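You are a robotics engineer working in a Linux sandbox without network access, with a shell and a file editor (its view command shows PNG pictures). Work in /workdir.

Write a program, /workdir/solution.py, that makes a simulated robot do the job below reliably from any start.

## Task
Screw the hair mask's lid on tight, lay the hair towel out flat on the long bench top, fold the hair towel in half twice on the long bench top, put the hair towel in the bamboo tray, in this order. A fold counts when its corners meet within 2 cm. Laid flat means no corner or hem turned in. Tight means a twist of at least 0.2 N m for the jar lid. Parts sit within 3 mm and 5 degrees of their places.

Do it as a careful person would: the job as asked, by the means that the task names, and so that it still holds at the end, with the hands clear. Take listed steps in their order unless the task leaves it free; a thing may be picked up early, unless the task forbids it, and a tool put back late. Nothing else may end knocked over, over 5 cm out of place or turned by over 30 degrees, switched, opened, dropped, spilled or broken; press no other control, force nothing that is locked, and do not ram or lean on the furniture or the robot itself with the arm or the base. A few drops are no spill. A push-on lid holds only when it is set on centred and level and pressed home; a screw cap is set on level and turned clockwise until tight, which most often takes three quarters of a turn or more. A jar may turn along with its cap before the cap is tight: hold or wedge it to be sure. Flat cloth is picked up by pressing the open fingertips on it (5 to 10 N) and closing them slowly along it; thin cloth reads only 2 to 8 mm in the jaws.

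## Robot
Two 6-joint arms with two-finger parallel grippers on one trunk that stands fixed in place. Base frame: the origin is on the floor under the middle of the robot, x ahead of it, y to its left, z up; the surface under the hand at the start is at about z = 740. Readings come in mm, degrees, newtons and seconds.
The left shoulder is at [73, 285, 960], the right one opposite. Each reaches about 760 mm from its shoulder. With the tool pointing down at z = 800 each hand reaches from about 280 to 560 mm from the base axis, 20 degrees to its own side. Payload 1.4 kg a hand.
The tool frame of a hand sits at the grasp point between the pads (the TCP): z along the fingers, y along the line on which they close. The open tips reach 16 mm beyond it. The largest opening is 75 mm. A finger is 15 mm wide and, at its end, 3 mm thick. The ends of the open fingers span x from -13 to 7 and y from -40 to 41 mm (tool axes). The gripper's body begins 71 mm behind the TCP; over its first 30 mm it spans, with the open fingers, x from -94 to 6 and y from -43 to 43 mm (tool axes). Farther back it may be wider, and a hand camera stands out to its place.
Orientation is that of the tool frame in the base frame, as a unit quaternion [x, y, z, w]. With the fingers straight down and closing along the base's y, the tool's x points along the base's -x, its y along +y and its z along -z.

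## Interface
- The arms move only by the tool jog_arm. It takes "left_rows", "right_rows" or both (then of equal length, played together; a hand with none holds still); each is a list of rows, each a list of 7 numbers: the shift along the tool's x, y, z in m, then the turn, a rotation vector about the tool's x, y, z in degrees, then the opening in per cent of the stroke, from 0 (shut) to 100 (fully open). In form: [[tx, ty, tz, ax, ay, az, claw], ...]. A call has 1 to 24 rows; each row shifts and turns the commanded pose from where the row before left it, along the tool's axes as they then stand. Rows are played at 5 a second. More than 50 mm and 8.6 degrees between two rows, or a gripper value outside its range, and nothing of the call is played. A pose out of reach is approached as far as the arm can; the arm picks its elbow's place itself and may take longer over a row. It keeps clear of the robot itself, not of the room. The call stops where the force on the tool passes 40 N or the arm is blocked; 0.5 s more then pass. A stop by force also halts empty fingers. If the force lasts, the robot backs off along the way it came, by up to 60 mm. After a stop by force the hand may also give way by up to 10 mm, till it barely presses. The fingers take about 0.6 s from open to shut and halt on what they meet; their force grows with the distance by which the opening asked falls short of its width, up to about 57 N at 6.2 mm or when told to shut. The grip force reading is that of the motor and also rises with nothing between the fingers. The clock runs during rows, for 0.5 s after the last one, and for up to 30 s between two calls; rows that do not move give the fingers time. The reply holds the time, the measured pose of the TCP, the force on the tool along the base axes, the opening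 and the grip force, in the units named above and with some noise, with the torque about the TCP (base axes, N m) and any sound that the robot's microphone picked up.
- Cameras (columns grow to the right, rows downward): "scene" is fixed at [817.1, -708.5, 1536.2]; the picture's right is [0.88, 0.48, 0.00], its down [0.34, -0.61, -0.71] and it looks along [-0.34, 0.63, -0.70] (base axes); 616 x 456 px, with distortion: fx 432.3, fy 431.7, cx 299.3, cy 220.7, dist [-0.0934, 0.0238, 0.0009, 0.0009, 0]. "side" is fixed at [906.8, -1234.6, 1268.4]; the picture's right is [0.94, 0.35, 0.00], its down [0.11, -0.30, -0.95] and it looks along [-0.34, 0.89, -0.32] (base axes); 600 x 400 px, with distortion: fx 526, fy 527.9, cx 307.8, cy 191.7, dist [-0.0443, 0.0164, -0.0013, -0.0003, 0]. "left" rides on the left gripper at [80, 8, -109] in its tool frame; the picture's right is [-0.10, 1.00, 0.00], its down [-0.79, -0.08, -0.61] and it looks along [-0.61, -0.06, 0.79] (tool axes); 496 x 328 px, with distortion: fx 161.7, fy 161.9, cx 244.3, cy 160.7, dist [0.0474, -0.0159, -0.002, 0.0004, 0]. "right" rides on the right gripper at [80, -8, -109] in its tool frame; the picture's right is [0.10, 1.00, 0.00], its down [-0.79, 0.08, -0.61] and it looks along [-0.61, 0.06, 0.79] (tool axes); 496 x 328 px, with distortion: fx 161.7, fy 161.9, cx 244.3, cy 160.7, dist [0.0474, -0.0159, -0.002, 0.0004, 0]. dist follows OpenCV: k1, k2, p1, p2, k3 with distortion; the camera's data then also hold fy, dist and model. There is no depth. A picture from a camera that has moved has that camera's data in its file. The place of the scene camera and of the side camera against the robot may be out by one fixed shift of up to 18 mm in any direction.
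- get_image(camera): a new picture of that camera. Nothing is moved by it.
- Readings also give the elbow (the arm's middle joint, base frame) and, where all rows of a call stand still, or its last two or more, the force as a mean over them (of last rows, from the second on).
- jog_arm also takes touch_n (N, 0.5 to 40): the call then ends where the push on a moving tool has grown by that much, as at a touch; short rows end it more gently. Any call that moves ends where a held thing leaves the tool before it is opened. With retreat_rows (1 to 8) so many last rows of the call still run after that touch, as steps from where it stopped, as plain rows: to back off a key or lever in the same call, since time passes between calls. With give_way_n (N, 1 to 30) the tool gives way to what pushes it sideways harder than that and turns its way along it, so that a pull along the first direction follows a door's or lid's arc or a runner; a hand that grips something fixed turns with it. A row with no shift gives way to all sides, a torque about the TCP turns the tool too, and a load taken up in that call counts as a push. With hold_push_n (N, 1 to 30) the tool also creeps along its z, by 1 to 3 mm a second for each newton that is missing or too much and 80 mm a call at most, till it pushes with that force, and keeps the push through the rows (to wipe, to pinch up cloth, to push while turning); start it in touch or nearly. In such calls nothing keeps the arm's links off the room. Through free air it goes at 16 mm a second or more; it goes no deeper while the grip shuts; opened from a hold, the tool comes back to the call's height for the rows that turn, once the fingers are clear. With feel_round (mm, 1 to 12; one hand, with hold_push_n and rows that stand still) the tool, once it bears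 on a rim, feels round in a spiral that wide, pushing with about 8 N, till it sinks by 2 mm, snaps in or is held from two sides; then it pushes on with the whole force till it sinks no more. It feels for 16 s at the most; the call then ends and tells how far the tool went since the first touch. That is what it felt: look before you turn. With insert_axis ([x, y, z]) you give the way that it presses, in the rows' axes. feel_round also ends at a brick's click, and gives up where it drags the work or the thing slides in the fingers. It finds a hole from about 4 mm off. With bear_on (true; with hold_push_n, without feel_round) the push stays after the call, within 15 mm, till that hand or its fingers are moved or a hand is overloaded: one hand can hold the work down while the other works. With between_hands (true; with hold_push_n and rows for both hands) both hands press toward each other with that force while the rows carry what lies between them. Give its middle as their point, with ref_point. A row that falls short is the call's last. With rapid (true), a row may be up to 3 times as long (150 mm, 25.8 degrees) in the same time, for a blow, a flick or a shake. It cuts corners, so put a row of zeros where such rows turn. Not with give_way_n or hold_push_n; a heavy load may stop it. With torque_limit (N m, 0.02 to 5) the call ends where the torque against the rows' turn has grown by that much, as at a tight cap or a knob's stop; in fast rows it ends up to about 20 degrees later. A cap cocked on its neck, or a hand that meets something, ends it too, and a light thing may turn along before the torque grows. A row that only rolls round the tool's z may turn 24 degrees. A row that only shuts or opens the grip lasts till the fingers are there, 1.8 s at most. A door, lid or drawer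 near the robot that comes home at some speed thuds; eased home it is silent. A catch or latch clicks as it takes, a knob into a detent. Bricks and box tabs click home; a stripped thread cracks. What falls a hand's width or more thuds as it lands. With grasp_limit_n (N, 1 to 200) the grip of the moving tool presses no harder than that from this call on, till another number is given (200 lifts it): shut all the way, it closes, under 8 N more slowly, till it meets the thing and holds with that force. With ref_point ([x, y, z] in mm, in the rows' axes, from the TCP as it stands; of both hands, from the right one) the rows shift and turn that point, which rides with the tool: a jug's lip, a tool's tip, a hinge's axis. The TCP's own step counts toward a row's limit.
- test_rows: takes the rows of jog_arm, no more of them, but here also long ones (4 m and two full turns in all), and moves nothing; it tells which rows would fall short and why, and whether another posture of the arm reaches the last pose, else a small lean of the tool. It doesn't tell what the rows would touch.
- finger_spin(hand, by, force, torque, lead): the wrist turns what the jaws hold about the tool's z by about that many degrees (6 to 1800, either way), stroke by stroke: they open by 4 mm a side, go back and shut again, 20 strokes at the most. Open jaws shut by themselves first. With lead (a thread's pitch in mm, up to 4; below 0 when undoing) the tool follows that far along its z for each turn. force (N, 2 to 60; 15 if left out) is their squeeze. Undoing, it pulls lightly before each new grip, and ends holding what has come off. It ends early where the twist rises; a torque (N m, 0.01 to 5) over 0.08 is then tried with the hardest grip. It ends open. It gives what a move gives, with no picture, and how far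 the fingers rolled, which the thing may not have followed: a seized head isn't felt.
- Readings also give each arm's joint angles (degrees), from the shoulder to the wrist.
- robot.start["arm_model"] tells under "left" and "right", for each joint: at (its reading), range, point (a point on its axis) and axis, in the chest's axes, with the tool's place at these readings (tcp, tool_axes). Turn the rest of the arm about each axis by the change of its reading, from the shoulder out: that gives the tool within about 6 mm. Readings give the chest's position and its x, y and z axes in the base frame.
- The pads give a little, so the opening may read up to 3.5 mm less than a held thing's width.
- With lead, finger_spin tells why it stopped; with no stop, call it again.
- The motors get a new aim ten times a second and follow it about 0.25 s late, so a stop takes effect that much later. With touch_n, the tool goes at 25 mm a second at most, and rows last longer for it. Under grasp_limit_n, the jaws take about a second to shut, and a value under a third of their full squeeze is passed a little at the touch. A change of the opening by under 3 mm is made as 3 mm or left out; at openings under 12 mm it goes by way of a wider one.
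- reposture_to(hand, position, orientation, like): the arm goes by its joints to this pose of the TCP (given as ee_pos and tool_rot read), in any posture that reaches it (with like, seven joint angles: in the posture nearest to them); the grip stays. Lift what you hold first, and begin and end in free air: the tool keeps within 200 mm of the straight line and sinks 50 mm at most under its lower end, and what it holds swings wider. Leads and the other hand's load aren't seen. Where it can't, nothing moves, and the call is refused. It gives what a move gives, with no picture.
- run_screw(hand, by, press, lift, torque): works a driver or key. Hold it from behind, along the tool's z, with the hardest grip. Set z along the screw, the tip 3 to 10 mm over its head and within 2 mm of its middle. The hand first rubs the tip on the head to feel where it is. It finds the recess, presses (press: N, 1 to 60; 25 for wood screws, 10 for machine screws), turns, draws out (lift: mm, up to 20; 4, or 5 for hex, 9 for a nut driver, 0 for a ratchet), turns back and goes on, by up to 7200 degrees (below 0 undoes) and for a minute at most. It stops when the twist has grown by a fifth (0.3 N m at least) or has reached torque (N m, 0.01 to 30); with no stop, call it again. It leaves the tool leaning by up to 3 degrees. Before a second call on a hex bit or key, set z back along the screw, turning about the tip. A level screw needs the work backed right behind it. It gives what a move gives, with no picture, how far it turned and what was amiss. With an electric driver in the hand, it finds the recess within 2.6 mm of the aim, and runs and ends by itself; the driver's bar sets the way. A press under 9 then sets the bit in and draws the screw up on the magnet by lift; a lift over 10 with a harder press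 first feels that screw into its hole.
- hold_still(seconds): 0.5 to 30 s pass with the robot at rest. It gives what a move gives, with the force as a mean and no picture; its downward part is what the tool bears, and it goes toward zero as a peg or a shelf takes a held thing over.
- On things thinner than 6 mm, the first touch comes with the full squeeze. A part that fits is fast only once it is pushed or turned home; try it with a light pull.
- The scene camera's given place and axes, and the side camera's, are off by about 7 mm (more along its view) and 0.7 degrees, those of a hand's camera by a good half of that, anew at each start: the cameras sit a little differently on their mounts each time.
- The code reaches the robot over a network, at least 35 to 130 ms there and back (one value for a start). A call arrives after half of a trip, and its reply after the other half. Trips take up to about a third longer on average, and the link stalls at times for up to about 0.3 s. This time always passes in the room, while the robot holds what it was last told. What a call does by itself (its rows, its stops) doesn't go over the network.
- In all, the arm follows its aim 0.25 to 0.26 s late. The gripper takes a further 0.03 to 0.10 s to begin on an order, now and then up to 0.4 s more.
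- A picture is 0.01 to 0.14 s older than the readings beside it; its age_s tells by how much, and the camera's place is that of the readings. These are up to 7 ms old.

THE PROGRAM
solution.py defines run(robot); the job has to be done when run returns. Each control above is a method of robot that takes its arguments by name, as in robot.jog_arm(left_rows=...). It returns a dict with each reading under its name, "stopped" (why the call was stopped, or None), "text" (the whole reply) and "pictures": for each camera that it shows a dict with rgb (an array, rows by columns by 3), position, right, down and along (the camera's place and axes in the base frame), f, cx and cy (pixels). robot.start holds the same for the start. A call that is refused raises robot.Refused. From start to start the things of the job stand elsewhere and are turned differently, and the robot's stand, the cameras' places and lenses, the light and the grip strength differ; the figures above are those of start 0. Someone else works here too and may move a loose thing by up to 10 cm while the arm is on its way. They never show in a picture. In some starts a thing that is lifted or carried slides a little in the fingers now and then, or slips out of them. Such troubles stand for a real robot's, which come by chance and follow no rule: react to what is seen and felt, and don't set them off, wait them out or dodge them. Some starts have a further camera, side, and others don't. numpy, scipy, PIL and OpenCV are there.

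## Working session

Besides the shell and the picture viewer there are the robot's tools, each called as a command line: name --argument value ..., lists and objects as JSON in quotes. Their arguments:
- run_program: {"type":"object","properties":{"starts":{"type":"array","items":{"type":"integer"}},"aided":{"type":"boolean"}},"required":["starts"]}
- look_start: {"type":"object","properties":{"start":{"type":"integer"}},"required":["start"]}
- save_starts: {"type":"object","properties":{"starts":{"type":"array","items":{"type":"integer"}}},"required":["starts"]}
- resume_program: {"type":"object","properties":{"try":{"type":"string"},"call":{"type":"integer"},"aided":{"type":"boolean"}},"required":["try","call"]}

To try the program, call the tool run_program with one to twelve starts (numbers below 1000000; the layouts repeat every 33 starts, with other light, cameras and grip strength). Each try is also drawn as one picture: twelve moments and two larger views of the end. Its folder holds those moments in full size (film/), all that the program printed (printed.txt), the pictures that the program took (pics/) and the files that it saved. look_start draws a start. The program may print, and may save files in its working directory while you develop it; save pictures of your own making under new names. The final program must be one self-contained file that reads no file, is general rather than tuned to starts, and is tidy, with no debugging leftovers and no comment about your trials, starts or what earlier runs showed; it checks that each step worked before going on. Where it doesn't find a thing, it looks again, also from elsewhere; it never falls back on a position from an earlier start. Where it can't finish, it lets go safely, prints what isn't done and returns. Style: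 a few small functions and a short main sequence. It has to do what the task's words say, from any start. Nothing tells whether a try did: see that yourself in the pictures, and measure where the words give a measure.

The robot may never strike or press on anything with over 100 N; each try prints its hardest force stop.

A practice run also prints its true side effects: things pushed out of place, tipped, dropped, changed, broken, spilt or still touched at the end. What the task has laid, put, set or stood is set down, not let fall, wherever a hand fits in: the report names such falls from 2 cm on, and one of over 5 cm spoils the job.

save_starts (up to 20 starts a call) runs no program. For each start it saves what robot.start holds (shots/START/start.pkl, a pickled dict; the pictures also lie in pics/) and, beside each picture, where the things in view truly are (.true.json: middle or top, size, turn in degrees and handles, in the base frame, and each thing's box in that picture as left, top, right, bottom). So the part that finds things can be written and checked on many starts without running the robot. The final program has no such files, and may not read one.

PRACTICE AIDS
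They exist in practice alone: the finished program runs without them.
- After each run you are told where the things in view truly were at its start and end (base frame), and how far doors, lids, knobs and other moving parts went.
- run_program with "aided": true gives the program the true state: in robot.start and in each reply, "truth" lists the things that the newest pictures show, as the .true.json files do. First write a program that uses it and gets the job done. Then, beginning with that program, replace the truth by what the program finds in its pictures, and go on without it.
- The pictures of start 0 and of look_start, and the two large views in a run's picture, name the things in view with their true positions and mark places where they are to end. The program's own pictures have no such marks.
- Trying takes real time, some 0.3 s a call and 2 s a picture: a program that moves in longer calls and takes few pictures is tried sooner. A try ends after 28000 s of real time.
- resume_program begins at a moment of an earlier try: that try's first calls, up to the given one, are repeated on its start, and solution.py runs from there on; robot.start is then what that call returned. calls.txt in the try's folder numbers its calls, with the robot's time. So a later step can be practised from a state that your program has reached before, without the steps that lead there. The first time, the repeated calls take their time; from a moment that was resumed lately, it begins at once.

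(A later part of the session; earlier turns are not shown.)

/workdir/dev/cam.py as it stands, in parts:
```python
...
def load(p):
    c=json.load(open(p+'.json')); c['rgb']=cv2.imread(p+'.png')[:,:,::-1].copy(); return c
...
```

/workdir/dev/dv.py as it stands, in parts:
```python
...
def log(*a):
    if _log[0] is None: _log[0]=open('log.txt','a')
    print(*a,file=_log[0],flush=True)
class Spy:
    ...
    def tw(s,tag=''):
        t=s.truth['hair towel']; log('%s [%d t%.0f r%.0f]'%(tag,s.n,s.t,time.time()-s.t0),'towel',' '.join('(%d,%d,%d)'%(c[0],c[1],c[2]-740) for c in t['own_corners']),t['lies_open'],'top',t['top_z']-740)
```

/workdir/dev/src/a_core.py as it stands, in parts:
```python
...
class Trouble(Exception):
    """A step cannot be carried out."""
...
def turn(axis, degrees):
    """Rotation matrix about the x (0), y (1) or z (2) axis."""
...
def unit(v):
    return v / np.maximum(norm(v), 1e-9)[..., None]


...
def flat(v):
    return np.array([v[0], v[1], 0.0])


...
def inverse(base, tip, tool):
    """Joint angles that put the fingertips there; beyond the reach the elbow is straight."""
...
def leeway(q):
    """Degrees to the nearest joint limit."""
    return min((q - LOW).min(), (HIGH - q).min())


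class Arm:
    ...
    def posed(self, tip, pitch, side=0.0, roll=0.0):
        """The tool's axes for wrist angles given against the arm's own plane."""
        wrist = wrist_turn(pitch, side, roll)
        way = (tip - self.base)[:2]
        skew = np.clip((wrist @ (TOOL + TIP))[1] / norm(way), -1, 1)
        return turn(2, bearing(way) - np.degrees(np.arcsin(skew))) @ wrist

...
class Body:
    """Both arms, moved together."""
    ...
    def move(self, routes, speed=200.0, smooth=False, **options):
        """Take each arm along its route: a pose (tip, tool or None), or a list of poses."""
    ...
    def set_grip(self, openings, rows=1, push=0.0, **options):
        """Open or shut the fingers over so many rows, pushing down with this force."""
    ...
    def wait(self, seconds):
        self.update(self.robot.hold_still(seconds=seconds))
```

View /tmp/a.png

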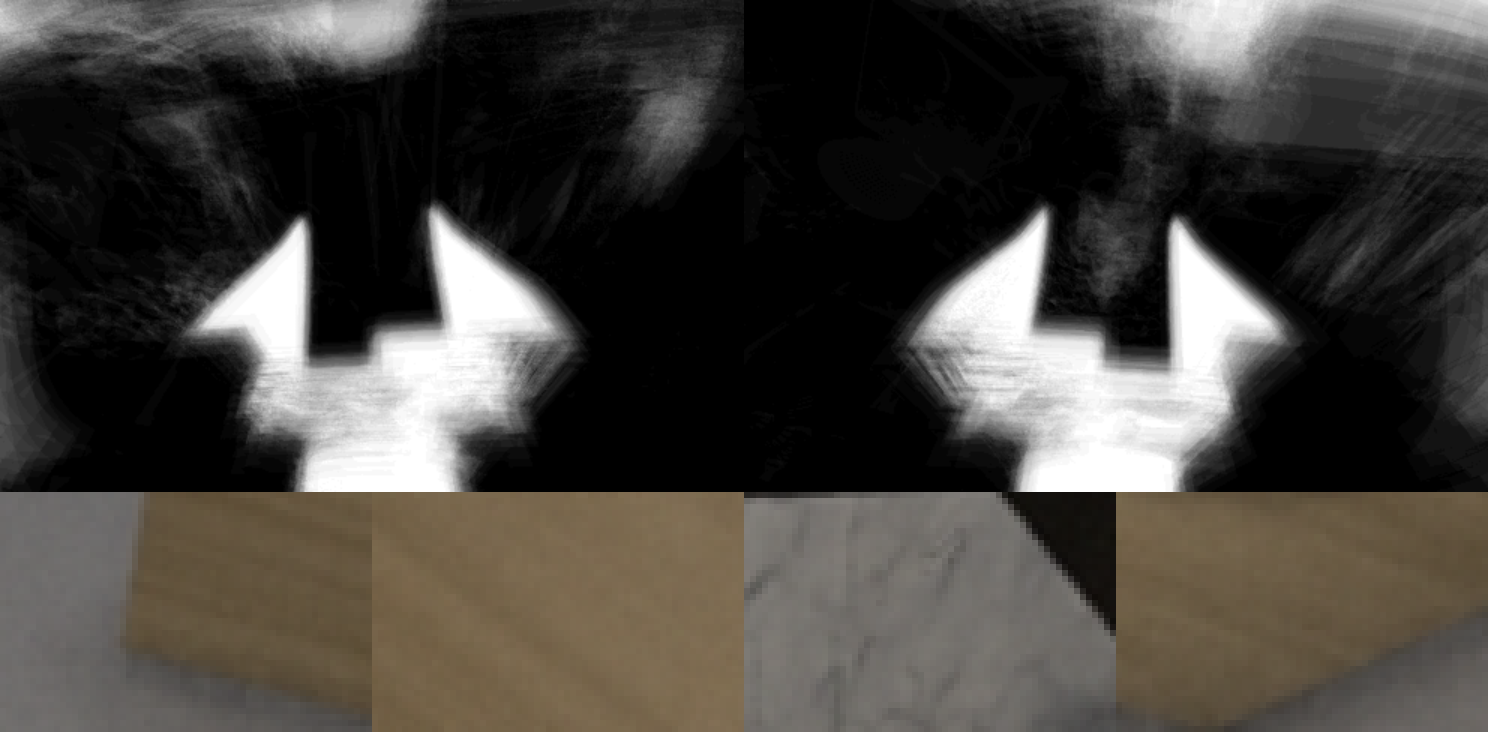

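```bash
cd /workdir; ls; ls dev dev/src runs | head -100; cat dev/src/a_core.py
```

```text
dev
pics
runs
sheet.py
shots
solution.py
start0
dev:
__pycache__
cam.py
dv.py
fit0.py
fit1.py
lib0.py
lidfit.py
ps.py
src
stiff.py
tips.py

dev/src:
a_core.py

runs:
003_start0
004_start0
005_start0
006_start0
006_start11
006_start18
006_start3
007_start11
007_start22
007_start3
008_start16
008_start2
009_start11
009_start24
009_start29
009_start3
"""Screw the hair mask's lid on, lay the towel flat, fold it twice and put it in the tray.

Lengths are in mm and angles in degrees, in the robot's base frame.
"""
import itertools

import cv2
import numpy as np
from scipy.ndimage import map_coordinates
from scipy.optimize import least_squares
from scipy.spatial.transform import Rotation

BENCH_Z = 740.0
UP = np.array([0.0, 0.0, 1.0])


class Trouble(Exception):
    """A step cannot be carried out."""


# ------------------------------------------------------------------ geometry

def turn(axis, degrees):
    """Rotation matrix about the x (0), y (1) or z (2) axis."""
    c, s = np.cos(np.radians(degrees)), np.sin(np.radians(degrees))
    i, j = (axis + 1) % 3, (axis + 2) % 3
    m = np.eye(3)
    m[i, i], m[i, j], m[j, i], m[j, j] = c, -s, s, c
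    return m


def rotation(vector):
    return Rotation.from_rotvec(vector, degrees=True).as_matrix()


def rotation_vector(matrix):
    return Rotation.from_matrix(matrix).as_rotvec(degrees=True)


def norm(v):
    return np.linalg.norm(v, axis=-1)


def unit(v):
    return v / np.maximum(norm(v), 1e-9)[..., None]


def bearing(v):
    return np.degrees(np.arctan2(v[1], v[0]))


def heading(degrees):
    return turn(2, degrees)[:, 0]


def wrap(degrees, period=360):
    return (degrees + period / 2) % period - period / 2


def at(point, height):
    """The point at this height over the bench."""
    return np.array([point[0], point[1], BENCH_Z + height])


def flat(v):
    return np.array([v[0], v[1], 0.0])


# ---------------------------------------------------------------- kinematics

DOWN = np.diag([-1.0, 1.0, -1.0])
SHOULDER, UPPER_ARM, FOREARM, WRIST, ELBOW_BEND = 20.0, 264.0, 252.3, 73.9, 13.76
TOOL = np.array([44.0, 0.0, 166.4])
TIP = np.array([-3.0, 0.0, 16.0])
LOW = np.array([-140, -85, 24, -86, -84, -115])
HIGH = np.array([140, 112, 168, 86, 84, 115])
STIFFNESS = np.array([80, 80, 80, 10, 10, 10])
FRICTION = np.array([0.2, 0.55, 0.35, 0.25, 0.1, 0.33])


def wrist_turn(pitch, side, roll):
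    return turn(1, -pitch) @ turn(0, side) @ turn(2, roll) @ DOWN


def chain(base, q):
    """Places and axes of the six joints, then the fingertips' place and the tool's axes."""
    plane = turn(2, q[0])
    shoulder = base + plane[:, 0] * SHOULDER
    elbow = shoulder + plane @ turn(1, q[1])[:, 2] * UPPER_ARM
    wrist = elbow + plane @ turn(1, q[1] + q[2] - ELBOW_BEND)[:, 2] * FOREARM
    link = plane @ turn(1, q[1] + q[2] + q[3] - 180)
    centre = wrist - link[:, 2] * WRIST
    tool = link @ wrist_turn(0, q[4], q[5])
    places = np.array([base, shoulder, elbow, wrist, centre, centre])
    axes = np.array([UP, plane[:, 1], plane[:, 1], plane[:, 1], link[:, 0], -tool[:, 2]])
    return places, axes, centre + tool @ (TOOL + TIP), tool


def inverse(base, tip, tool):
    """Joint angles that put the fingertips there; beyond the reach the elbow is straight."""
    centre = tip - tool @ (TOOL + TIP) - base
    swing = bearing(centre)
    local = turn(2, -swing) @ tool
    side = np.degrees(np.arcsin(np.clip(local[1, 2], -1, 1)))
    pitch = np.degrees(np.arctan2(local[0, 2], -local[2, 2]))
    roll = bearing(wrist_turn(pitch, side, 0).T @ local @ [1, 0, 0] * [1, -1, 0])
    out = norm(centre[:2]) - SHOULDER - WRIST * np.sin(np.radians(pitch))
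    up = centre[2] + WRIST * np.cos(np.radians(pitch))
    cosine = (out ** 2 + up ** 2 - UPPER_ARM ** 2 - FOREARM ** 2) / (2 * UPPER_ARM * FOREARM)
    bend = np.arccos(np.clip(cosine, -1, 1))
    lean = np.degrees(np.arctan2(out, up)
                      - np.arctan2(FOREARM * np.sin(bend), UPPER_ARM + FOREARM * np.cos(bend)))
    elbow = np.degrees(bend) + ELBOW_BEND
    return np.array([swing, lean, elbow, 180 - pitch - lean - elbow, side, roll])


def leeway(q):
    """Degrees to the nearest joint limit."""
    return min((q - LOW).min(), (HIGH - q).min())


class Arm:
    """One arm. Its poses are those of the point between the fingertips, as they truly are."""

    def __init__(self, name):
        self.name = name
        self.sign = 1 if name == 'left' else -1
        self.base = np.array([60.0, 300.0 * self.sign, 960.0])
        self.offset = np.zeros(6)
        self.mount = np.zeros(6)
        self.grip = 75.0

    def read(self, reply):
        tool = Rotation.from_quat(reply[self.name + '_tool_rot']).as_matrix()
        self.read_pose = np.array(reply[self.name + '_ee_pos']), tool
        self.q = inverse(self.base, self.read_pose[0] + tool @ TIP, tool) + self.offset
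        self.tip, self.tool = chain(self.base, self.q)[2:]
        self.gap = reply[self.name + '_finger_gap']
        self.force = np.array(reply[self.name + '_contact_force'])
        self.torque = np.array(reply[self.name + '_wrist_torque'])

    def rest(self):
        """Take the measured pose as the commanded one."""
        self.sent, self.aim, self.trim = self.read_pose, self.q, np.zeros(6)

    def goal(self):
        return chain(self.base, self.aim)[2:]

    def posed(self, tip, pitch, side=0.0, roll=0.0):
        """The tool's axes for wrist angles given against the arm's own plane."""
        wrist = wrist_turn(pitch, side, roll)
        way = (tip - self.base)[:2]
        skew = np.clip((wrist @ (TOOL + TIP))[1] / norm(way), -1, 1)
        return turn(2, bearing(way) - np.degrees(np.arcsin(skew))) @ wrist

    def line(self, start, end, shares):
        """Joint angles along the straight line between two postures."""
        tips = [chain(self.base, q)[2] for q in (start, end)]
        wrists = [np.array([180 - q[1:4].sum(), q[4], q[5]]) for q in (start, end)]
        path = []
        for share in shares:
            tip = tips[0] + share * (tips[1] - tips[0])
            wrist = wrists[0] + share * (wrists[1] - wrists[0])
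            for extra in range(0, 60, 2):
                q = inverse(self.base, tip, self.posed(tip, *(wrist + [extra, 0, 0])))
                if leeway(q) > min(0, leeway(start), leeway(end)) - 0.5:
                    break
            else:
                q = start + share * (end - start)
            path.append(q)
        return path

    def pushing(self, q, force):
        """How far the soft joints must be told beyond q to push with this force."""
        places, axes, tip, _ = chain(self.base, q)
        torques = np.cross(axes, (tip - places) / 1000) @ force
        return np.degrees(torques / STIFFNESS)

    def row(self, q, grip):
        """The row that takes the commanded pose to these joint angles."""
        tip, tool = chain(self.base, np.clip(q - self.offset, LOW - 2, HIGH + 2))[2:]
        place, (last_place, last_tool) = tip - tool @ TIP, self.sent
        shift, spin = last_tool.T @ (place - last_place), rotation_vector(last_tool.T @ tool)
        shift, spin = shift / max(1, norm(shift) / 49.5), spin / max(1, norm(spin) / 8.5)
        self.sent = last_place + last_tool @ shift, last_tool @ rotation(spin)
        return [*map(float, shift / 1000), *map(float, spin), float(np.clip(grip / 0.75, 0, 100))]


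# -------------------------------------------------------------------- motion

class Body:
    """Both arms, moved together."""

    def __init__(self, robot):
        self.robot = robot
        self.left, self.right = self.arms = Arm('left'), Arm('right')
        self.update(robot.start)
        for arm in self.arms:
            arm.rest()
            arm.grip = arm.gap if arm.gap > 15 else 0.0

    def other(self, arm):
        return self.left if arm is self.right else self.right

    def update(self, reply):
        self.reply = reply
        for arm in self.arms:
            arm.read(reply)

    def play(self, paths, **options):
        """Run lists of (joint angles, opening), one for each arm. True if nothing stopped it."""
        for first in range(0, len(next(iter(paths.values()))), 24):
            rows = {arm.name + '_rows': [arm.row(*step) for step in path[first:first + 24]]
                    for arm, path in paths.items()}
            self.update(self.robot.jog_arm(**rows, **options))
            if self.reply['stopped']:
                for arm in paths:
                    arm.rest()
                return False
        return True

    def move(self, routes, speed=200.0, smooth=False, **options):
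        """Take each arm along its route: a pose (tip, tool or None), or a list of poses."""
        legs = {}
        for arm, route in routes.items():
            stops = [arm.aim]
            for tip, tool in route if isinstance(route, list) else [route]:
                tool = chain(arm.base, stops[-1])[3] if tool is None else tool
                stops.append(inverse(arm.base, tip, tool))
                if leeway(stops[-1]) < -3:
                    raise Trouble('the %s hand cannot reach %s' % (arm.name, tip.round()))
            legs[arm] = list(zip(stops, stops[1:]))
        lengths = np.max([[self.rows_needed(arm, *leg, speed) for leg in legs[arm]]
                          for arm in legs], axis=0) + 1e-6
        count = int(np.ceil(lengths.sum() * (1.5 if smooth else 1)))
        times = np.arange(1, count + 1) / count
        if smooth:
            times = times ** 2 * (3 - 2 * times)
        progress = np.interp(times * lengths.sum(), np.r_[0, lengths.cumsum()],
                             np.arange(len(lengths) + 1))
        paths = {}
        for arm in legs:
            paths[arm] = []
            for along in progress:
                leg = min(int(along), len(lengths) - 1)
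                q = arm.line(*legs[arm][leg], [along - leg])[0]
                moving = abs(q - arm.aim) > 0.03
                arm.trim = np.where(moving, FRICTION * np.sign(q - arm.aim), arm.trim)
                arm.aim = q
                paths[arm].append((q + arm.trim, arm.grip))
        return self.play(paths, **options)

    @staticmethod
    def rows_needed(arm, start, end, speed):
        poses = [chain(arm.base, q)[2:] for q in arm.line(start, end, np.linspace(0, 1, 5))]
        spin = max(norm(rotation_vector(a[1].T @ b[1])) for a, b in zip(poses, poses[1:]))
        return max(norm(poses[-1][0] - poses[0][0]) / (speed / 5), 4 * spin / 7.5)

    def settle(self, arms, within=1.5):
        """Creep on against the joints' friction till the readings agree with the aim."""
        for _ in range(4):
            late = [arm for arm in arms if norm(arm.goal()[0] - arm.tip) > within]
            if not late:
                return
            for arm in late:
                miss = arm.aim - arm.q
                held = arm.trim + miss
                loose = FRICTION * np.sign(miss) * 0.8
                fresh = np.where(held * miss > loose * miss, held, loose)
                arm.trim = np.clip(np.where(abs(miss) > 0.08, fresh, arm.trim), -1.5, 1.5)
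            self.play({arm: [(arm.aim + arm.trim, arm.grip)] for arm in late})

    def set_grip(self, openings, rows=1, push=0.0, **options):
        """Open or shut the fingers over so many rows, pushing down with this force."""
        paths = {}
        for arm, opening in openings.items():
            q = arm.aim + arm.trim + arm.pushing(arm.aim, -push * UP)
            paths[arm] = [(q, g) for g in np.linspace(arm.grip, opening, rows + 1)[1:]]
            arm.grip = opening
        return self.play(paths, **options)

    def wait(self, seconds):
        self.update(self.robot.hold_still(seconds=seconds))
```

```bash
cd /workdir; cat dev/dv.py; cat solution.py; cat dev/ps.py; cat sheet.py; cat dev/cam.py
```

```text
"""development harness: loads src pieces, logs to a file, keeps truth"""
import glob,os,sys,time,pickle
for _f in sorted(glob.glob('/workdir/dev/src/*.py')):
    exec(compile(open(_f).read(),_f,'exec'))
np.set_printoptions(precision=1,suppress=True,linewidth=220)
def startno(): return int(os.getcwd().split('start')[-1].split('_')[0])
_log=[None]
def log(*a):
    if _log[0] is None: _log[0]=open('log.txt','a')
    print(*a,file=_log[0],flush=True)
class Spy:
    def __init__(s,robot):
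        s.r=robot; s.start=robot.start; s.Refused=robot.Refused; s.truth={}; s.n=0; s.t=0; s.note(robot.start); s.t0=time.time()
    def note(s,r):
        for t in r.get('truth') or []: s.truth[t['name']]=t
        s.t=r.get('time_s',s.t)
        if r.get('stopped'): log('   STOP',s.n,r['stopped'][:110])
        for k in r:
            if 'sound' in k or 'short' in k or 'heard' in k: log('   NOTE',s.n,k,r[k])
        return r
    def __getattr__(s,k):
        def f(**a):
            s.n+=1; return s.note(getattr(s.r,k)(**a))
        return f
    def T(s,n): return np.array(s.truth[n]['centre'])
    def C(s): return np.array(s.truth['hair towel']['own_corners'])
    def tw(s,tag=''):
        t=s.truth['hair towel']; log('%s [%d t%.0f r%.0f]'%(tag,s.n,s.t,time.time()-s.t0),'towel',' '.join('(%d,%d,%d)'%(c[0],c[1],c[2]-740) for c in t['own_corners']),t['lies_open'],'top',t['top_z']-740)
import sys; sys.path.insert(0,'/workdir/dev')
from dv import *
def run(robot):
    S=Spy(robot); b=Body(S); a=b.right; rng=np.random.default_rng(1); out=[]
    L=S.T('jar lid'); 
    b.move({b.left:(np.array([300,330,980.]),DOWN),a:(at(L,120),a.posed(L,0))})
    b.move({a:(at(L,30),None)}); b.settle([a]); b.move({a:(at(L,L[2]-749),None)},speed=60); b.set_grip({a:0},3); log(a.gap)
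    b.move({a:(at(L,130),None)})
    if a.gap<40: return
    for i in range(36):
        while 1:
            az=rng.uniform(-50,45); p=at(a.base+heading(az)*rng.uniform(250,600),rng.uniform(85,330))
            R=a.posed(p,rng.uniform(-10,45) if i%2 else rng.uniform(-8,8),rng.uniform(-15,15),rng.uniform(-90,90))
            if leeway(inverse(a.base,p,R))>2 and p[0]>300: break
        b.move({a:(p,R)},speed=240); e0=a.tip-p; q0=a.q; l0=S.T('jar lid'); n=S.n; b.settle([a]); log(i,e0,a.tip-p,S.n-n)
        pic=S.get_image(camera='right')['pictures']['right']
        out.append(dict(q0=q0,l0=l0,q=a.q,lid=S.truth['jar lid'],pic=pic))
    pickle.dump(dict(out=out,truth=S.truth,start=robot.start),open('cal.pkl','wb'))
import sys,glob,cv2,numpy as np
sys.path.insert(0,'/workdir')
from sheet import sheet
# usage: ps.py run cols width [patterns...]
run=glob.glob('/workdir/runs/%03d_*'%int(sys.argv[1]))[0]
pats=sys.argv[4:] or ['*']
fs=[]
for p in pats: fs+=sorted(glob.glob(run+'/pics/'+p+'.png')) if '/' not in p else sorted(glob.glob(run+'/'+p))
if not sys.argv[4:]: fs=[f for f in fs if '/000_' not in f]
ims=[]
for f in fs:
    im=cv2.imread(f); g=min(2.0,200/np.percentile(im,97)); ims.append(np.clip(im*max(g,1),0,255).astype(np.uint8))
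sheet(ims,'/tmp/a.png',int(sys.argv[2]),int(sys.argv[3]),[f.split('/')[-1][:-4] for f in fs])
import sys,cv2,numpy as np
def sheet(files,out,cols=4,w=480,labels=None):
    ims=[]
    for i,f in enumerate(files):
        im=cv2.imread(f) if isinstance(f,str) else f
        h=int(w*0.75)
        s=min(w/im.shape[1],h/im.shape[0])
        im=cv2.resize(im,None,fx=s,fy=s,interpolation=cv2.INTER_AREA if s<1 else cv2.INTER_CUBIC)
        c=np.zeros((h,w,3),np.uint8); c[:im.shape[0],:im.shape[1]]=im[:h,:w]
        cv2.putText(c,str(labels[i]) if labels else (f.split('/')[-1] if isinstance(f,str) else str(i)),(4,16),0,0.5,(0,255,255),1)
        ims.append(c)
    while len(ims)%cols: ims.append(np.zeros_like(ims[0]))
    cv2.imwrite(out,np.vstack([np.hstack(ims[i:i+cols]) for i in range(0,len(ims),cols)]))
if __name__=='__main__':
    sheet(sys.argv[4:],sys.argv[1],int(sys.argv[2]),int(sys.argv[3]))
import numpy as np, cv2, json
def load(p):
    c=json.load(open(p+'.json')); c['rgb']=cv2.imread(p+'.png')[:,:,::-1].copy(); return c
def KD(c): return np.array([[c['f'],0,c['cx']],[0,c.get('fy',c['f']),c['cy']],[0,0,1.]]), np.array(c.get('dist',[0]*5),float)
def RT(c): return np.array([c['right'],c['down'],c['along']],float), np.array(c['position'],float)
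def proj(c,P):
    R,t=RT(c);K,D=KD(c); Q=(np.atleast_2d(P)-t)@R.T
    z=np.maximum(Q[:,2],1e-3); x=Q[:,0]/z;y=Q[:,1]/z;r2=x*x+y*y
    k=1+D[0]*r2+D[1]*r2*r2
    u=x*k+2*D[2]*x*y+D[3]*(r2+2*x*x); v=y*k+D[2]*(r2+2*y*y)+2*D[3]*x*y
    o=np.stack([K[0,0]*u+K[0,2],K[1,1]*v+K[1,2]],1); o[(Q[:,2]<=1)|(r2>3.6)]=-1e4
    return o
def rect(c,size,yaw,z,n=40):
    a=np.radians(yaw);u=np.array([np.cos(a),np.sin(a)]);v=np.array([-u[1],u[0]])
    C=[np.array(c[:2])+sx*u*size[0]/2+sy*v*size[1]/2 for sx,sy in[(1,1),(-1,1),(-1,-1),(1,-1),(1,1)]]
    P=np.vstack([np.linspace(C[i],C[i+1],n) for i in range(4)]); return np.c_[P,np.full(len(P),z)]
def circ(c,r,z,n=60):
    a=np.linspace(0,2*np.pi,n);return np.c_[c[0]+r*np.cos(a),c[1]+r*np.sin(a),np.full(n,z)]
def overlay(c,things,s=2,gain=1.5):
    im=cv2.resize(np.clip(c['rgb'][:,:,::-1]*gain,0,255).astype(np.uint8),None,fx=s,fy=s,interpolation=cv2.INTER_CUBIC)
    for t in things:
        n=t['name']
        if n=='long bench top': P=rect(t['top'],t['size'],t['yaw'],740,150)
        elif n in('jar board','bamboo tray'): P=rect(t['centre'],t['size'],t['yaw'],t['foot_top_z'][1])
        elif n in('jar lid','hair mask jar'): P=circ(t['centre'],t['size'][0]/2,t['foot_top_z'][1])
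        elif n=='hair towel': P=np.array(t['own_corners'])
        else: continue
        for u in proj(c,P):
            if abs(u).max()<3000: cv2.circle(im,tuple(int(x) for x in (u+.5)*s),1 if n!='hair towel' else 3,(0,0,255),-1)
    return im
```

```bash
cd /workdir; cat dev/fit1.py; cat dev/tips.py; cat shots/0/pics/000_scene.true.json | head -c 3500
```

```text
import sys,pickle,glob; sys.path.insert(0,'/workdir/dev'); sys.path.insert(0,'/workdir')
from fit0 import *
def rx(a):
    c,s=np.cos(np.radians(a)),np.sin(np.radians(a)); return np.array([[1,0,0],[0,c,-s],[0,s,c]])
def ry(a):
    c,s=np.cos(np.radians(a)),np.sin(np.radians(a)); return np.array([[c,0,s],[0,1,0],[-s,0,c]])
def rz(a):
    c,s=np.cos(np.radians(a)),np.sin(np.radians(a)); return np.array([[c,-s,0],[s,c,0],[0,0,1]])
def fk(h,q,full=False):
    A=rz(q[0]); S=np.array([*BASE[h],960])+A@[20,0,0]
    E=S+A@ry(q[1])@[0,0,264]; W=E+A@ry(q[1]+q[2]-13.76)@[0,0,252.3]
    B=A@ry(q[1]+q[2]+q[3]-180); C=W+B@[0,0,-73.9]
    R=B@rx(q[4]-90)@rz(q[5])@DOWN; p=C+R@[44,0,166.4]
    if not full: return p,R
    ms=[(1.0,(S+E)/2,1),(1.2,(E+W)/2,2),(.4,C,3),(.9,C+R@[3,0,60],5)]
    ax=[(S,[0,0,1]),(S,A[:,1]),(E,A[:,1]),(W,A[:,1]),(C,B[:,0]),(C,-R[:,2])]
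    tau=np.array([sum(np.cross(c-o,[0,0,-9.81e-3*m])@a for m,c,k in ms if k>=j) for j,(o,a) in enumerate(ax)])
    return p,R,tau
def edges(c,cc,M,gm,rad,FL):
    F,L=FL; H,W=F.shape; m=M
    p=proj(cc,m[:,:3]); t=proj(cc,m[:,:3]+m[:,3:6])-p; o=proj(cc,m[:,:3]+m[:,6:9])-p
    ok=(p[:,0]>4)&(p[:,0]<W-5)&(p[:,1]>4)&(p[:,1]<H-5)
    m,p,t,o=m[ok],p[ok],t[ok],o[ok]
    n=np.c_[-t[:,1],t[:,0]]; n/=np.linalg.norm(n,axis=1)[:,None]; n*=np.sign((n*o).sum(1))[:,None]
    s=np.arange(-rad-1,rad+1.01,.5); Q=p[:,None]+s[None,:,None]*n[:,None]
    f=map_coordinates(F,[Q[...,1],Q[...,0]],order=1,mode='nearest'); l=map_coordinates(L,[Q[...,1],Q[...,0]],order=1,mode='nearest')
    g=map_coordinates(gm,[Q[...,1],Q[...,0]],order=0,mode='nearest')
    df=f[:,:-4]-f[:,4:]; dl=l[:,:-4]-l[:,4:]
    d=np.where(m[:,9:10]==0,df,np.where(m[:,9:10]==1,df*2,dl*0.3)); d[g[:,2:-2]>0]=0
    j=d.argmax(1); best=d.max(1); ok=(best>0.035)&(j>0)&(j<d.shape[1]-1)
    i=np.arange(len(j)); jj=np.clip(j,1,d.shape[1]-2); a,b_,c_=d[i,jj-1],d[i,jj],d[i,jj+1]
    off=s[2:-2][j]+.5*np.clip(.5*(a-c_)/(a-2*b_+c_-1e-9),-1,1)
    ok&=(a>0)&(c_>0)
    return m[ok],(p+off[:,None]*n)[ok],n[ok]
def camera(l,x,dq=0):
    p,R=fk(l['h'],l['q']+x[:6]+x[15:21]*l['tau']+dq)
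    c=dict(l['pic']); c['position']=p+R@(l['mp']+x[6:9]); c['right'],c['down'],c['along']=(R@Rot.from_rotvec(x[9:12],degrees=True).as_matrix()@l['mR']).T
    c['f']=c['f']*(1+x[12]/100); c['fy']=c['fy']*(1+x[12]/100); c['cx']=c['cx']+x[13]; c['cy']=c['cy']+x[14]
    return c
PRI=np.r_[[3]*6,[3]*3,[.5]*3,1,1.5,1.5,1e-3,.3,.3,1,1,1e-3]
if __name__=='__main__':
    np.set_printoptions(precision=2)
    for f in sorted(glob.glob('runs/006*/cal.pkl')):
        D=pickle.load(open(f,'rb')); T={t['name']:t for t in D['start']['truth']+D['truth']}.values()
        for h in BASE:
            gm=gmask(D,h); Ls=[l for l in D['log'] if l['h']==h]
            p,R=pose(Ls[0]['r'],h); Rc,t=RT(Ls[0]['pic']); mp=R.T@(t-p); mR=R.T@Rc.T
            for l in Ls:
                Rc,t=RT(l['pic']); R=Rot.from_matrix(Rc.T@mR.T).as_matrix(); l['q']=ik(h,t-R@mp,R); l['mp'],l['mR']=mp,mR
                l['tau']=fk(h,l['q'],1)[2]; l['FL']=feat(l['pic']); l['M']=model(T,t)
            x=np.zeros(21)
            for it,rad in enumerate([18,10,6,4,4]):
                E=[edges(l['pic'],camera(l,x),l['M'] if it>1 else l['M'][l['M'][:,9]==0],gm,rad,l['FL']) for l in Ls]
                one=lambda l,e,x,dq=0:((proj(camera(l,x,dq),e[0][:,:3])-e[1])*e[2]).sum(1)
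                r=least_squares(lambda x:np.r_[np.concatenate([one(l,e,x) for l,e in zip(Ls,E)]),x/PRI*2],x,loss='soft_l1',f_scale=max(.5,rad/6),max_nfev=12); x=r.x
            print(f[9:16],h[0],'dq',x[:6],'mp',x[6:9],'mr',x[9:12],'k',x[12:15],'c',x[16:20],'res',np.median(abs(r.fun)).round(2))
            if '_start0' in f:
              for l,e in zip(Ls,E):
                r=least_squares(lambda d:np.r_[one(l,e,x,d),d*2],np.zeros(6),loss='soft_l1',f_scale=.5)
                print('    q',l['q'].round(),'dq',r.x,'%.2f %.2f'%(np.median(abs(one(l,e,x))),np.median(abs(r.fun))),(fk(h,l['q']+r.x)[0]-fk(h,l['q'])[0]).round())
import sys; sys.path.insert(0,'/workdir/dev')
from dv import *
# mean hand picture, fingertips and mount
for h in ['left','right']:
    M=[];A=[];
    for i in range(40):
        d=pickle.load(open(f'shots/{i}/start.pkl','rb')); c=d['pictures'][h]
        R=Rotation.from_quat(d[h+'_tool_rot']).as_matrix()
        M.append(np.r_[R.T@(c['position']-d[h+'_ee_pos']),(np.array([c['right'],c['down'],c['along']])@R).ravel(),c['f'],c['fy'],c['cx'],c['cy'],c['dist']])
        A.append(c['rgb'].astype(np.float32))
    np.set_printoptions(precision=4); print(np.mean(M,0),np.std(M,0)[12:])
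    g=np.array(A).mean(3); m=(g<0.45*np.median(g,axis=(1,2))[:,None,None]+10).mean(0)
    cv2.imwrite(f'/tmp/m_{h}.png',cv2.resize((m*255).astype(np.uint8),None,fx=1.5,fy=1.5))
cv2.imwrite('/tmp/a.png',np.hstack([cv2.imread(f'/tmp/m_{h}.png') for h in ['left','right']]))
{"time_s": 0.0, "things": [{"name": "hair mask jar", "centre": [503.0, -192.0, 768.0], "size": [56.0, 56.0, 56.0], "yaw": -104.0, "tilt": 0, "foot_top_z": [740.0, 796.0], "box": [279, 265, 305, 298]}, {"name": "jar lid", "centre": [346.0, -233.0, 755.0], "size": [58.0, 58.0, 14.0], "yaw": 155.0, "tilt": 0, "foot_top_z": [748.0, 762.0], "box": [212, 260, 238, 283]}, {"name": "hair towel", "centre": [625.0, -387.0, 758.0], "corners": [[553.0, -541.0, 743.0], [747.0, -415.0, 743.0], [700.0, -271.0, 751.0], [544.0, -285.0, 749.0]], "top_z": 792.0, "own_corners": [[570.0, -276.0, 743.0], [698.0, -297.0, 743.0], [675.0, -343.0, 749.0], [553.0, -541.0, 743.0]], "lies_open": 0.33, "box": [218, 319, 358, 442]}, {"name": "long bench top", "top": [635.0, 135.0, 740.0], "size": [1390.0, 800.0], "yaw": -90.0}, {"name": "towel basket", "top": [437.0, 317.0, 745.0], "size": [210.0, 320.0], "yaw": -86.0}, {"name": "jar board", "centre": [333.0, -288.0, 744.0], "size": [170.0, 80.0, 8.0], "yaw": -88.0, "tilt": 0, "foot_top_z": [740.0, 748.0], "box": [171, 257, 241, 325]}, {"name": "bamboo tray", "centre": [437.0, 317.0, 755.0], "size": [220.0, 330.0, 30.0], "yaw": -86.0, "tilt": 0, "foot_top_z": [740.0, 770.0], "box": [292, 127, 417, 197]}]}
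```

View /workdir/start0/pics/000_scene.png

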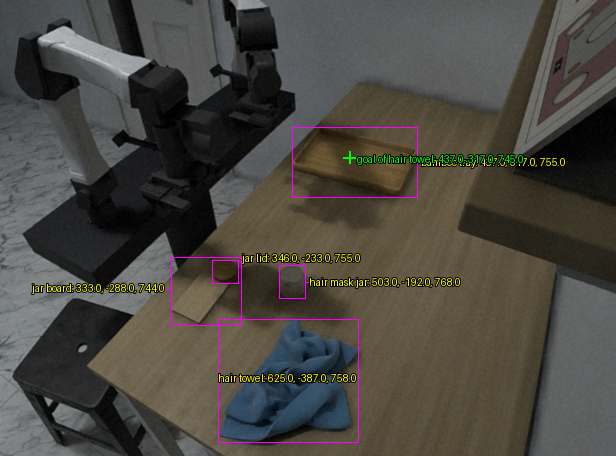

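```bash
cd /workdir; cat > /tmp/lay.py <<'E'
import json,numpy as np
np.set_printoptions(precision=0,suppress=True,linewidth=200)
for i in range(33):
    T={}
    for c in ['scene','side','left','right']:
        for t in json.load(open(f'shots/{i}/pics/000_{c}.true.json'))['things']: T[t['name']]=t
    b=T['long bench top']['top']; tr=T['bamboo tray']; bo=T['jar board']; j=T['hair mask jar']; l=T['jar lid']; w=T['hair towel']
    def ext(t):
        a=np.radians(t['yaw']); return abs(np.sin(a))*t['size'][0]/2+abs(np.cos(a))*t['size'][1]/2
    lo=max(bo['centre'][1]+ext(bo),j['centre'][1]+29); hi=tr['centre'][1]-ext(tr)
    print(i,'edge',int(b[0]-400),'gap %d..%d =%d'%(lo,hi,hi-lo),'tray',np.array(tr['centre'][:2]),int(tr['yaw']),'board',np.array(bo['centre'][:2]),int(bo['yaw']),'jar',np.array(j['centre']),j['tilt'],'lid',np.array(l['centre']),l['tilt'],'tow',np.array(w['centre'][:2]))
E
python3 /tmp/lay.py
```

```text
0 edge 235 gap -163..195 =358 tray [437. 317.] -86 board [ 333. -288.] -88 jar [ 503. -192.  768.] 0 lid [ 346. -233.  755.] 0 tow [ 625. -387.]
1 edge 235 gap -240..158 =398 tray [435. 290.] -82 board [ 324. -334.] -111 jar [ 302. -440.  772.] 11 lid [ 403. -113.  747.] 0 tow [ 541. -325.]Traceback (most recent call last):
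  File "/tmp/lay.py", line 7, in <module>
    b=T['long bench top']['top']; tr=T['bamboo tray']; bo=T['jar board']; j=T['hair mask jar']; l=T['jar lid']; w=T['hair towel']
                                     ~^^^^^^^^^^^^^^^
KeyError: 'bamboo tray'
```

```bash
cd /workdir; sed -i "s/    b=T\['long bench top'\]/    if len(T)<7: print(i,'missing',set(['bamboo tray','jar board','hair mask jar','jar lid','hair towel'])-set(T)); continue\n    b=T['long bench top']/" /tmp/lay.py; python3 /tmp/lay.py
```

```text
0 edge 235 gap -163..195 =358 tray [437. 317.] -86 board [ 333. -288.] -88 jar [ 503. -192.  768.] 0 lid [ 346. -233.  755.] 0 tow [ 625. -387.]
1 edge 235 gap -240..158 =398 tray [435. 290.] -82 board [ 324. -334.] -111 jar [ 302. -440.  772.] 11 lid [ 403. -113.  747.] 0 tow [ 541. -325.]
2 missing {'bamboo tray'}
3 edge 235 gap -203..66 =269 tray [429. 182.] -92 board [ 376. -378.] -66 jar [ 333. -232.  768.] 0 lid [ 247. -340.  747.] 0 tow [ 598. -459.]
4 edge 235 gap -330..71 =401 tray [465. 184.] -89 board [ 314. -415.] -90 jar [ 288. -466.  776.] 0 lid [ 344. -226.  747.] 0 tow [ 564. -503.]
5 edge 235 gap -211..170 =382 tray [438. 315.] -77 board [ 371. -297.] -91 jar [ 374. -342.  776.] 0 lid [ 276. -288.  747.] 0 tow [ 652. -396.]
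6 edge 235 gap -226..139 =365 tray [437. 258.] -87 board [ 345. -330.] -54 jar [ 367. -255.  772.] 11 lid [ 429. -374.  752.] 10 tow [ 578. -392.]
7 edge 285 gap -261..124 =386 tray [492. 235.] -90 board [ 412. -355.] -58 jar [ 389. -421.  773.] 13 lid [ 499. -373.  751.] 9 tow [ 638. -408.]
8 edge 185 gap -185..141 =326 tray [404. 263.] -86 board [ 309. -374.] -86 jar [ 465. -214.  768.] 0 lid [ 258. -390.  753.] 12 tow [ 582. -408.]
9 edge 235 gap -190..74 =264 tray [458. 187.] -89 board [ 373. -387.] -123 jar [ 354. -219.  768.] 0 lid [ 288. -556.  747.] 0 tow [ 643. -456.]
10 edge -47 gap 94..303 =209 tray [ 97. 501.] -38 board [431.  -1.] -47 jar [414.  65. 776.] 0 lid [377. -88. 747.] 0 tow [666.  90.]
11 edge 235 gap -127..180 =307 tray [463. 317.] -100 board [ 354. -330.] -111 jar [ 474. -156.  768.] 0 lid [ 480. -275.  747.] 0 tow [ 653. -370.]
12 edge 235 gap -118..131 =249 tray [448. 285.] -107 board [ 357. -334.] -106 jar [ 494. -147.  768.] 0 lid [ 351. -444.  751.] 9 tow [ 628. -338.]
13 edge 235 gap -183..143 =326 tray [472. 290.] -104 board [ 343. -277.] -111 jar [ 363. -487.  768.] 0 lid [ 368. -353.  753.] 12 tow [ 632. -355.]
14 missing {'bamboo tray'}
15 edge 235 gap -207..127 =334 tray [464. 283.] -72 board [ 326. -295.] -94 jar [ 346. -397.  773.] 13 lid [ 396. -480.  747.] 0 tow [ 619. -406.]
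16 edge 235 gap -186..149 =335 tray [448. 279.] -83 board [ 344. -296.] -58 jar [ 324. -215.  776.] 0 lid [ 287. -338.  747.] 0 tow [ 622. -379.]
17 edge 135 gap -213..57 =270 tray [343. 197.] -101 board [ 237. -419.] -66 jar [ 343. -242.  768.] 0 lid [ 318. -458.  752.] 10 tow [ 469. -504.]
18 edge 185 gap -222..-16 =205 tray [416. 130.] -104 board [ 266. -484.] -83 jar [ 321. -251.  768.] 0 lid [ 466. -361.  747.] 0 tow [ 531. -559.]
19 edge 235 gap -199..192 =391 tray [473. 311.] -93 board [ 366. -321.] -82 jar [ 306. -228.  773.] 12 lid [ 420. -318.  752.] 11 tow [ 589. -356.]
20 missing {'bamboo tray'}
21 edge 235 gap -180..220 =400 tray [419. 342.] -94 board [ 339. -281.] -110 jar [ 422. -209.  773.] 12 lid [ 412. -470.  747.] 0 tow [ 629. -407.]
22 edge 185 gap -176..44 =220 tray [387. 171.] -96 board [ 303. -418.] -65 jar [ 339. -205.  768.] 0 lid [ 280. -573.  747.] 0 tow [ 517. -473.]
23 edge 235 gap -181..203 =384 tray [438. 327.] -85 board [ 325. -271.] -97 jar [ 370. -214.  776.] 0 lid [ 303. -420.  747.] 0 tow [ 609. -372.]
24 edge 235 gap -207..150 =357 tray [465. 260.] -90 board [ 351. -355.] -85 jar [ 236. -236.  768.] 0 lid [ 268. -406.  747.] 0 tow [ 639. -396.]
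25 edge 185 gap -204..127 =331 tray [404. 243.] -92 board [ 270. -308.] -106 jar [ 400. -233.  768.] 0 lid [ 279. -491.  747.] 0 tow [ 537. -410.]
26 missing {'bamboo tray'}
27 edge 185 gap -214..79 =293 tray [398. 201.] -94 board [ 260. -464.] -103 jar [ 404. -243.  768.] 0 lid [ 398. -364.  747.] 0 tow [ 474. -542.]
28 edge 185 gap -164..169 =334 tray [416. 309.] -101 board [ 315. -256.] -101 jar [ 365. -345.  772.] 9 lid [ 207. -204.  747.] 0 tow [ 544. -362.]
29 edge 235 gap -207..103 =310 tray [460. 243.] -79 board [ 322. -406.] -92 jar [ 334. -236.  768.] 0 lid [ 485. -292.  747.] 0 tow [ 600. -441.]
30 edge 235 gap -193..82 =275 tray [470. 217.] -81 board [ 360. -404.] -77 jar [ 359. -222.  768.] 0 lid [ 322. -452.  753.] 13 tow [ 652. -477.]
31 missing {'bamboo tray'}
32 edge 235 gap -174..164 =338 tray [465. 299.] -99 board [ 312. -260.] -89 jar [ 348. -213.  776.] 0 lid [ 375. -345.  751.] 9 tow [ 618. -377.]
```

```bash
cd /workdir; cat > dev/tw.py <<'E'
from dv import *
def leaning(yaw,tilt): return turn(2,yaw)@turn(1,-tilt)@DOWN
def tilt_of(R): return np.degrees(np.arccos(np.clip(-R[2,2],-1,1)))
def reach(a,p,yaw=None,least=0,most=100,lee=4):
    for t in range(least,most+1,2):
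        R=a.posed(p,t) if yaw is None else leaning(yaw,t)
        if leeway(inverse(a.base,p,R))>lee: return R
    raise Trouble('no reach %s %s'%(a.name,p))
def pinch(b,T,opening=37,push=7,rows=8,h=70):
    """T: arm->(point,tool)"""
    b.set_grip({a:opening for a in T})
    b.move({a:(at(p,h),R) for a,(p,R) in T.items()})
    b.move({a:(at(p,8*np.sin(np.radians(tilt_of(R)))+3+(p[2]-740 if len(p)>2 else 0)),R) for a,(p,R) in T.items()},speed=100)
    b.set_grip({a:opening for a in T},2,push); b.set_grip({a:0 for a in T},rows,push)
    log('pinch',[(a.name,a.gap) for a in T])
def pic(S,*cams):
    return [S.get_image(camera=c)['pictures'][c] for c in cams]
E
cat > solution.py <<'E'
import sys; sys.path.insert(0,'/workdir/dev')
from tw import *
def run(robot):
    S=Spy(robot); b=Body(S); L,R=b.arms; S.tw('start')
    c=S.T('hair towel'); p=at(c-35*unit(flat(c-R.base)),0); Rr=reach(R,p,least=20)
    b.move({L:(np.array([300,330,1000.]),DOWN),R:(at(p,150),Rr)})
    pinch(b,{R:(at(p,10),Rr)})
    up=at(p,250); top=at(R.base+unit(flat(p-R.base))*520,480); mid=np.array([560,0,1220.])
    b.move({R:[(up,reach(R,up,least=45)),(top,R.posed(top,80))]},smooth=True); S.tw('lifted'); pic(S,'side')
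    b.move({R:(mid,R.posed(mid,80))},smooth=True,speed=150); b.wait(1); S.tw('mid'); pic(S,'side','scene')
    C=S.C(); i=C[:,2].argmin(); hang=R.tip[2]-C[i,2]; log('hang',hang,i)
    p1=np.array([600,30,740+hang-10]); p2=np.array([400,-60,740+max(hang-260,30)])
    b.move({R:[(p1,reach(R,p1,least=60)),(p2,reach(R,p2,least=45))]},smooth=True,speed=120); S.tw('laid'); pic(S,'side','scene','right')
E
```

```text
(no output)
```

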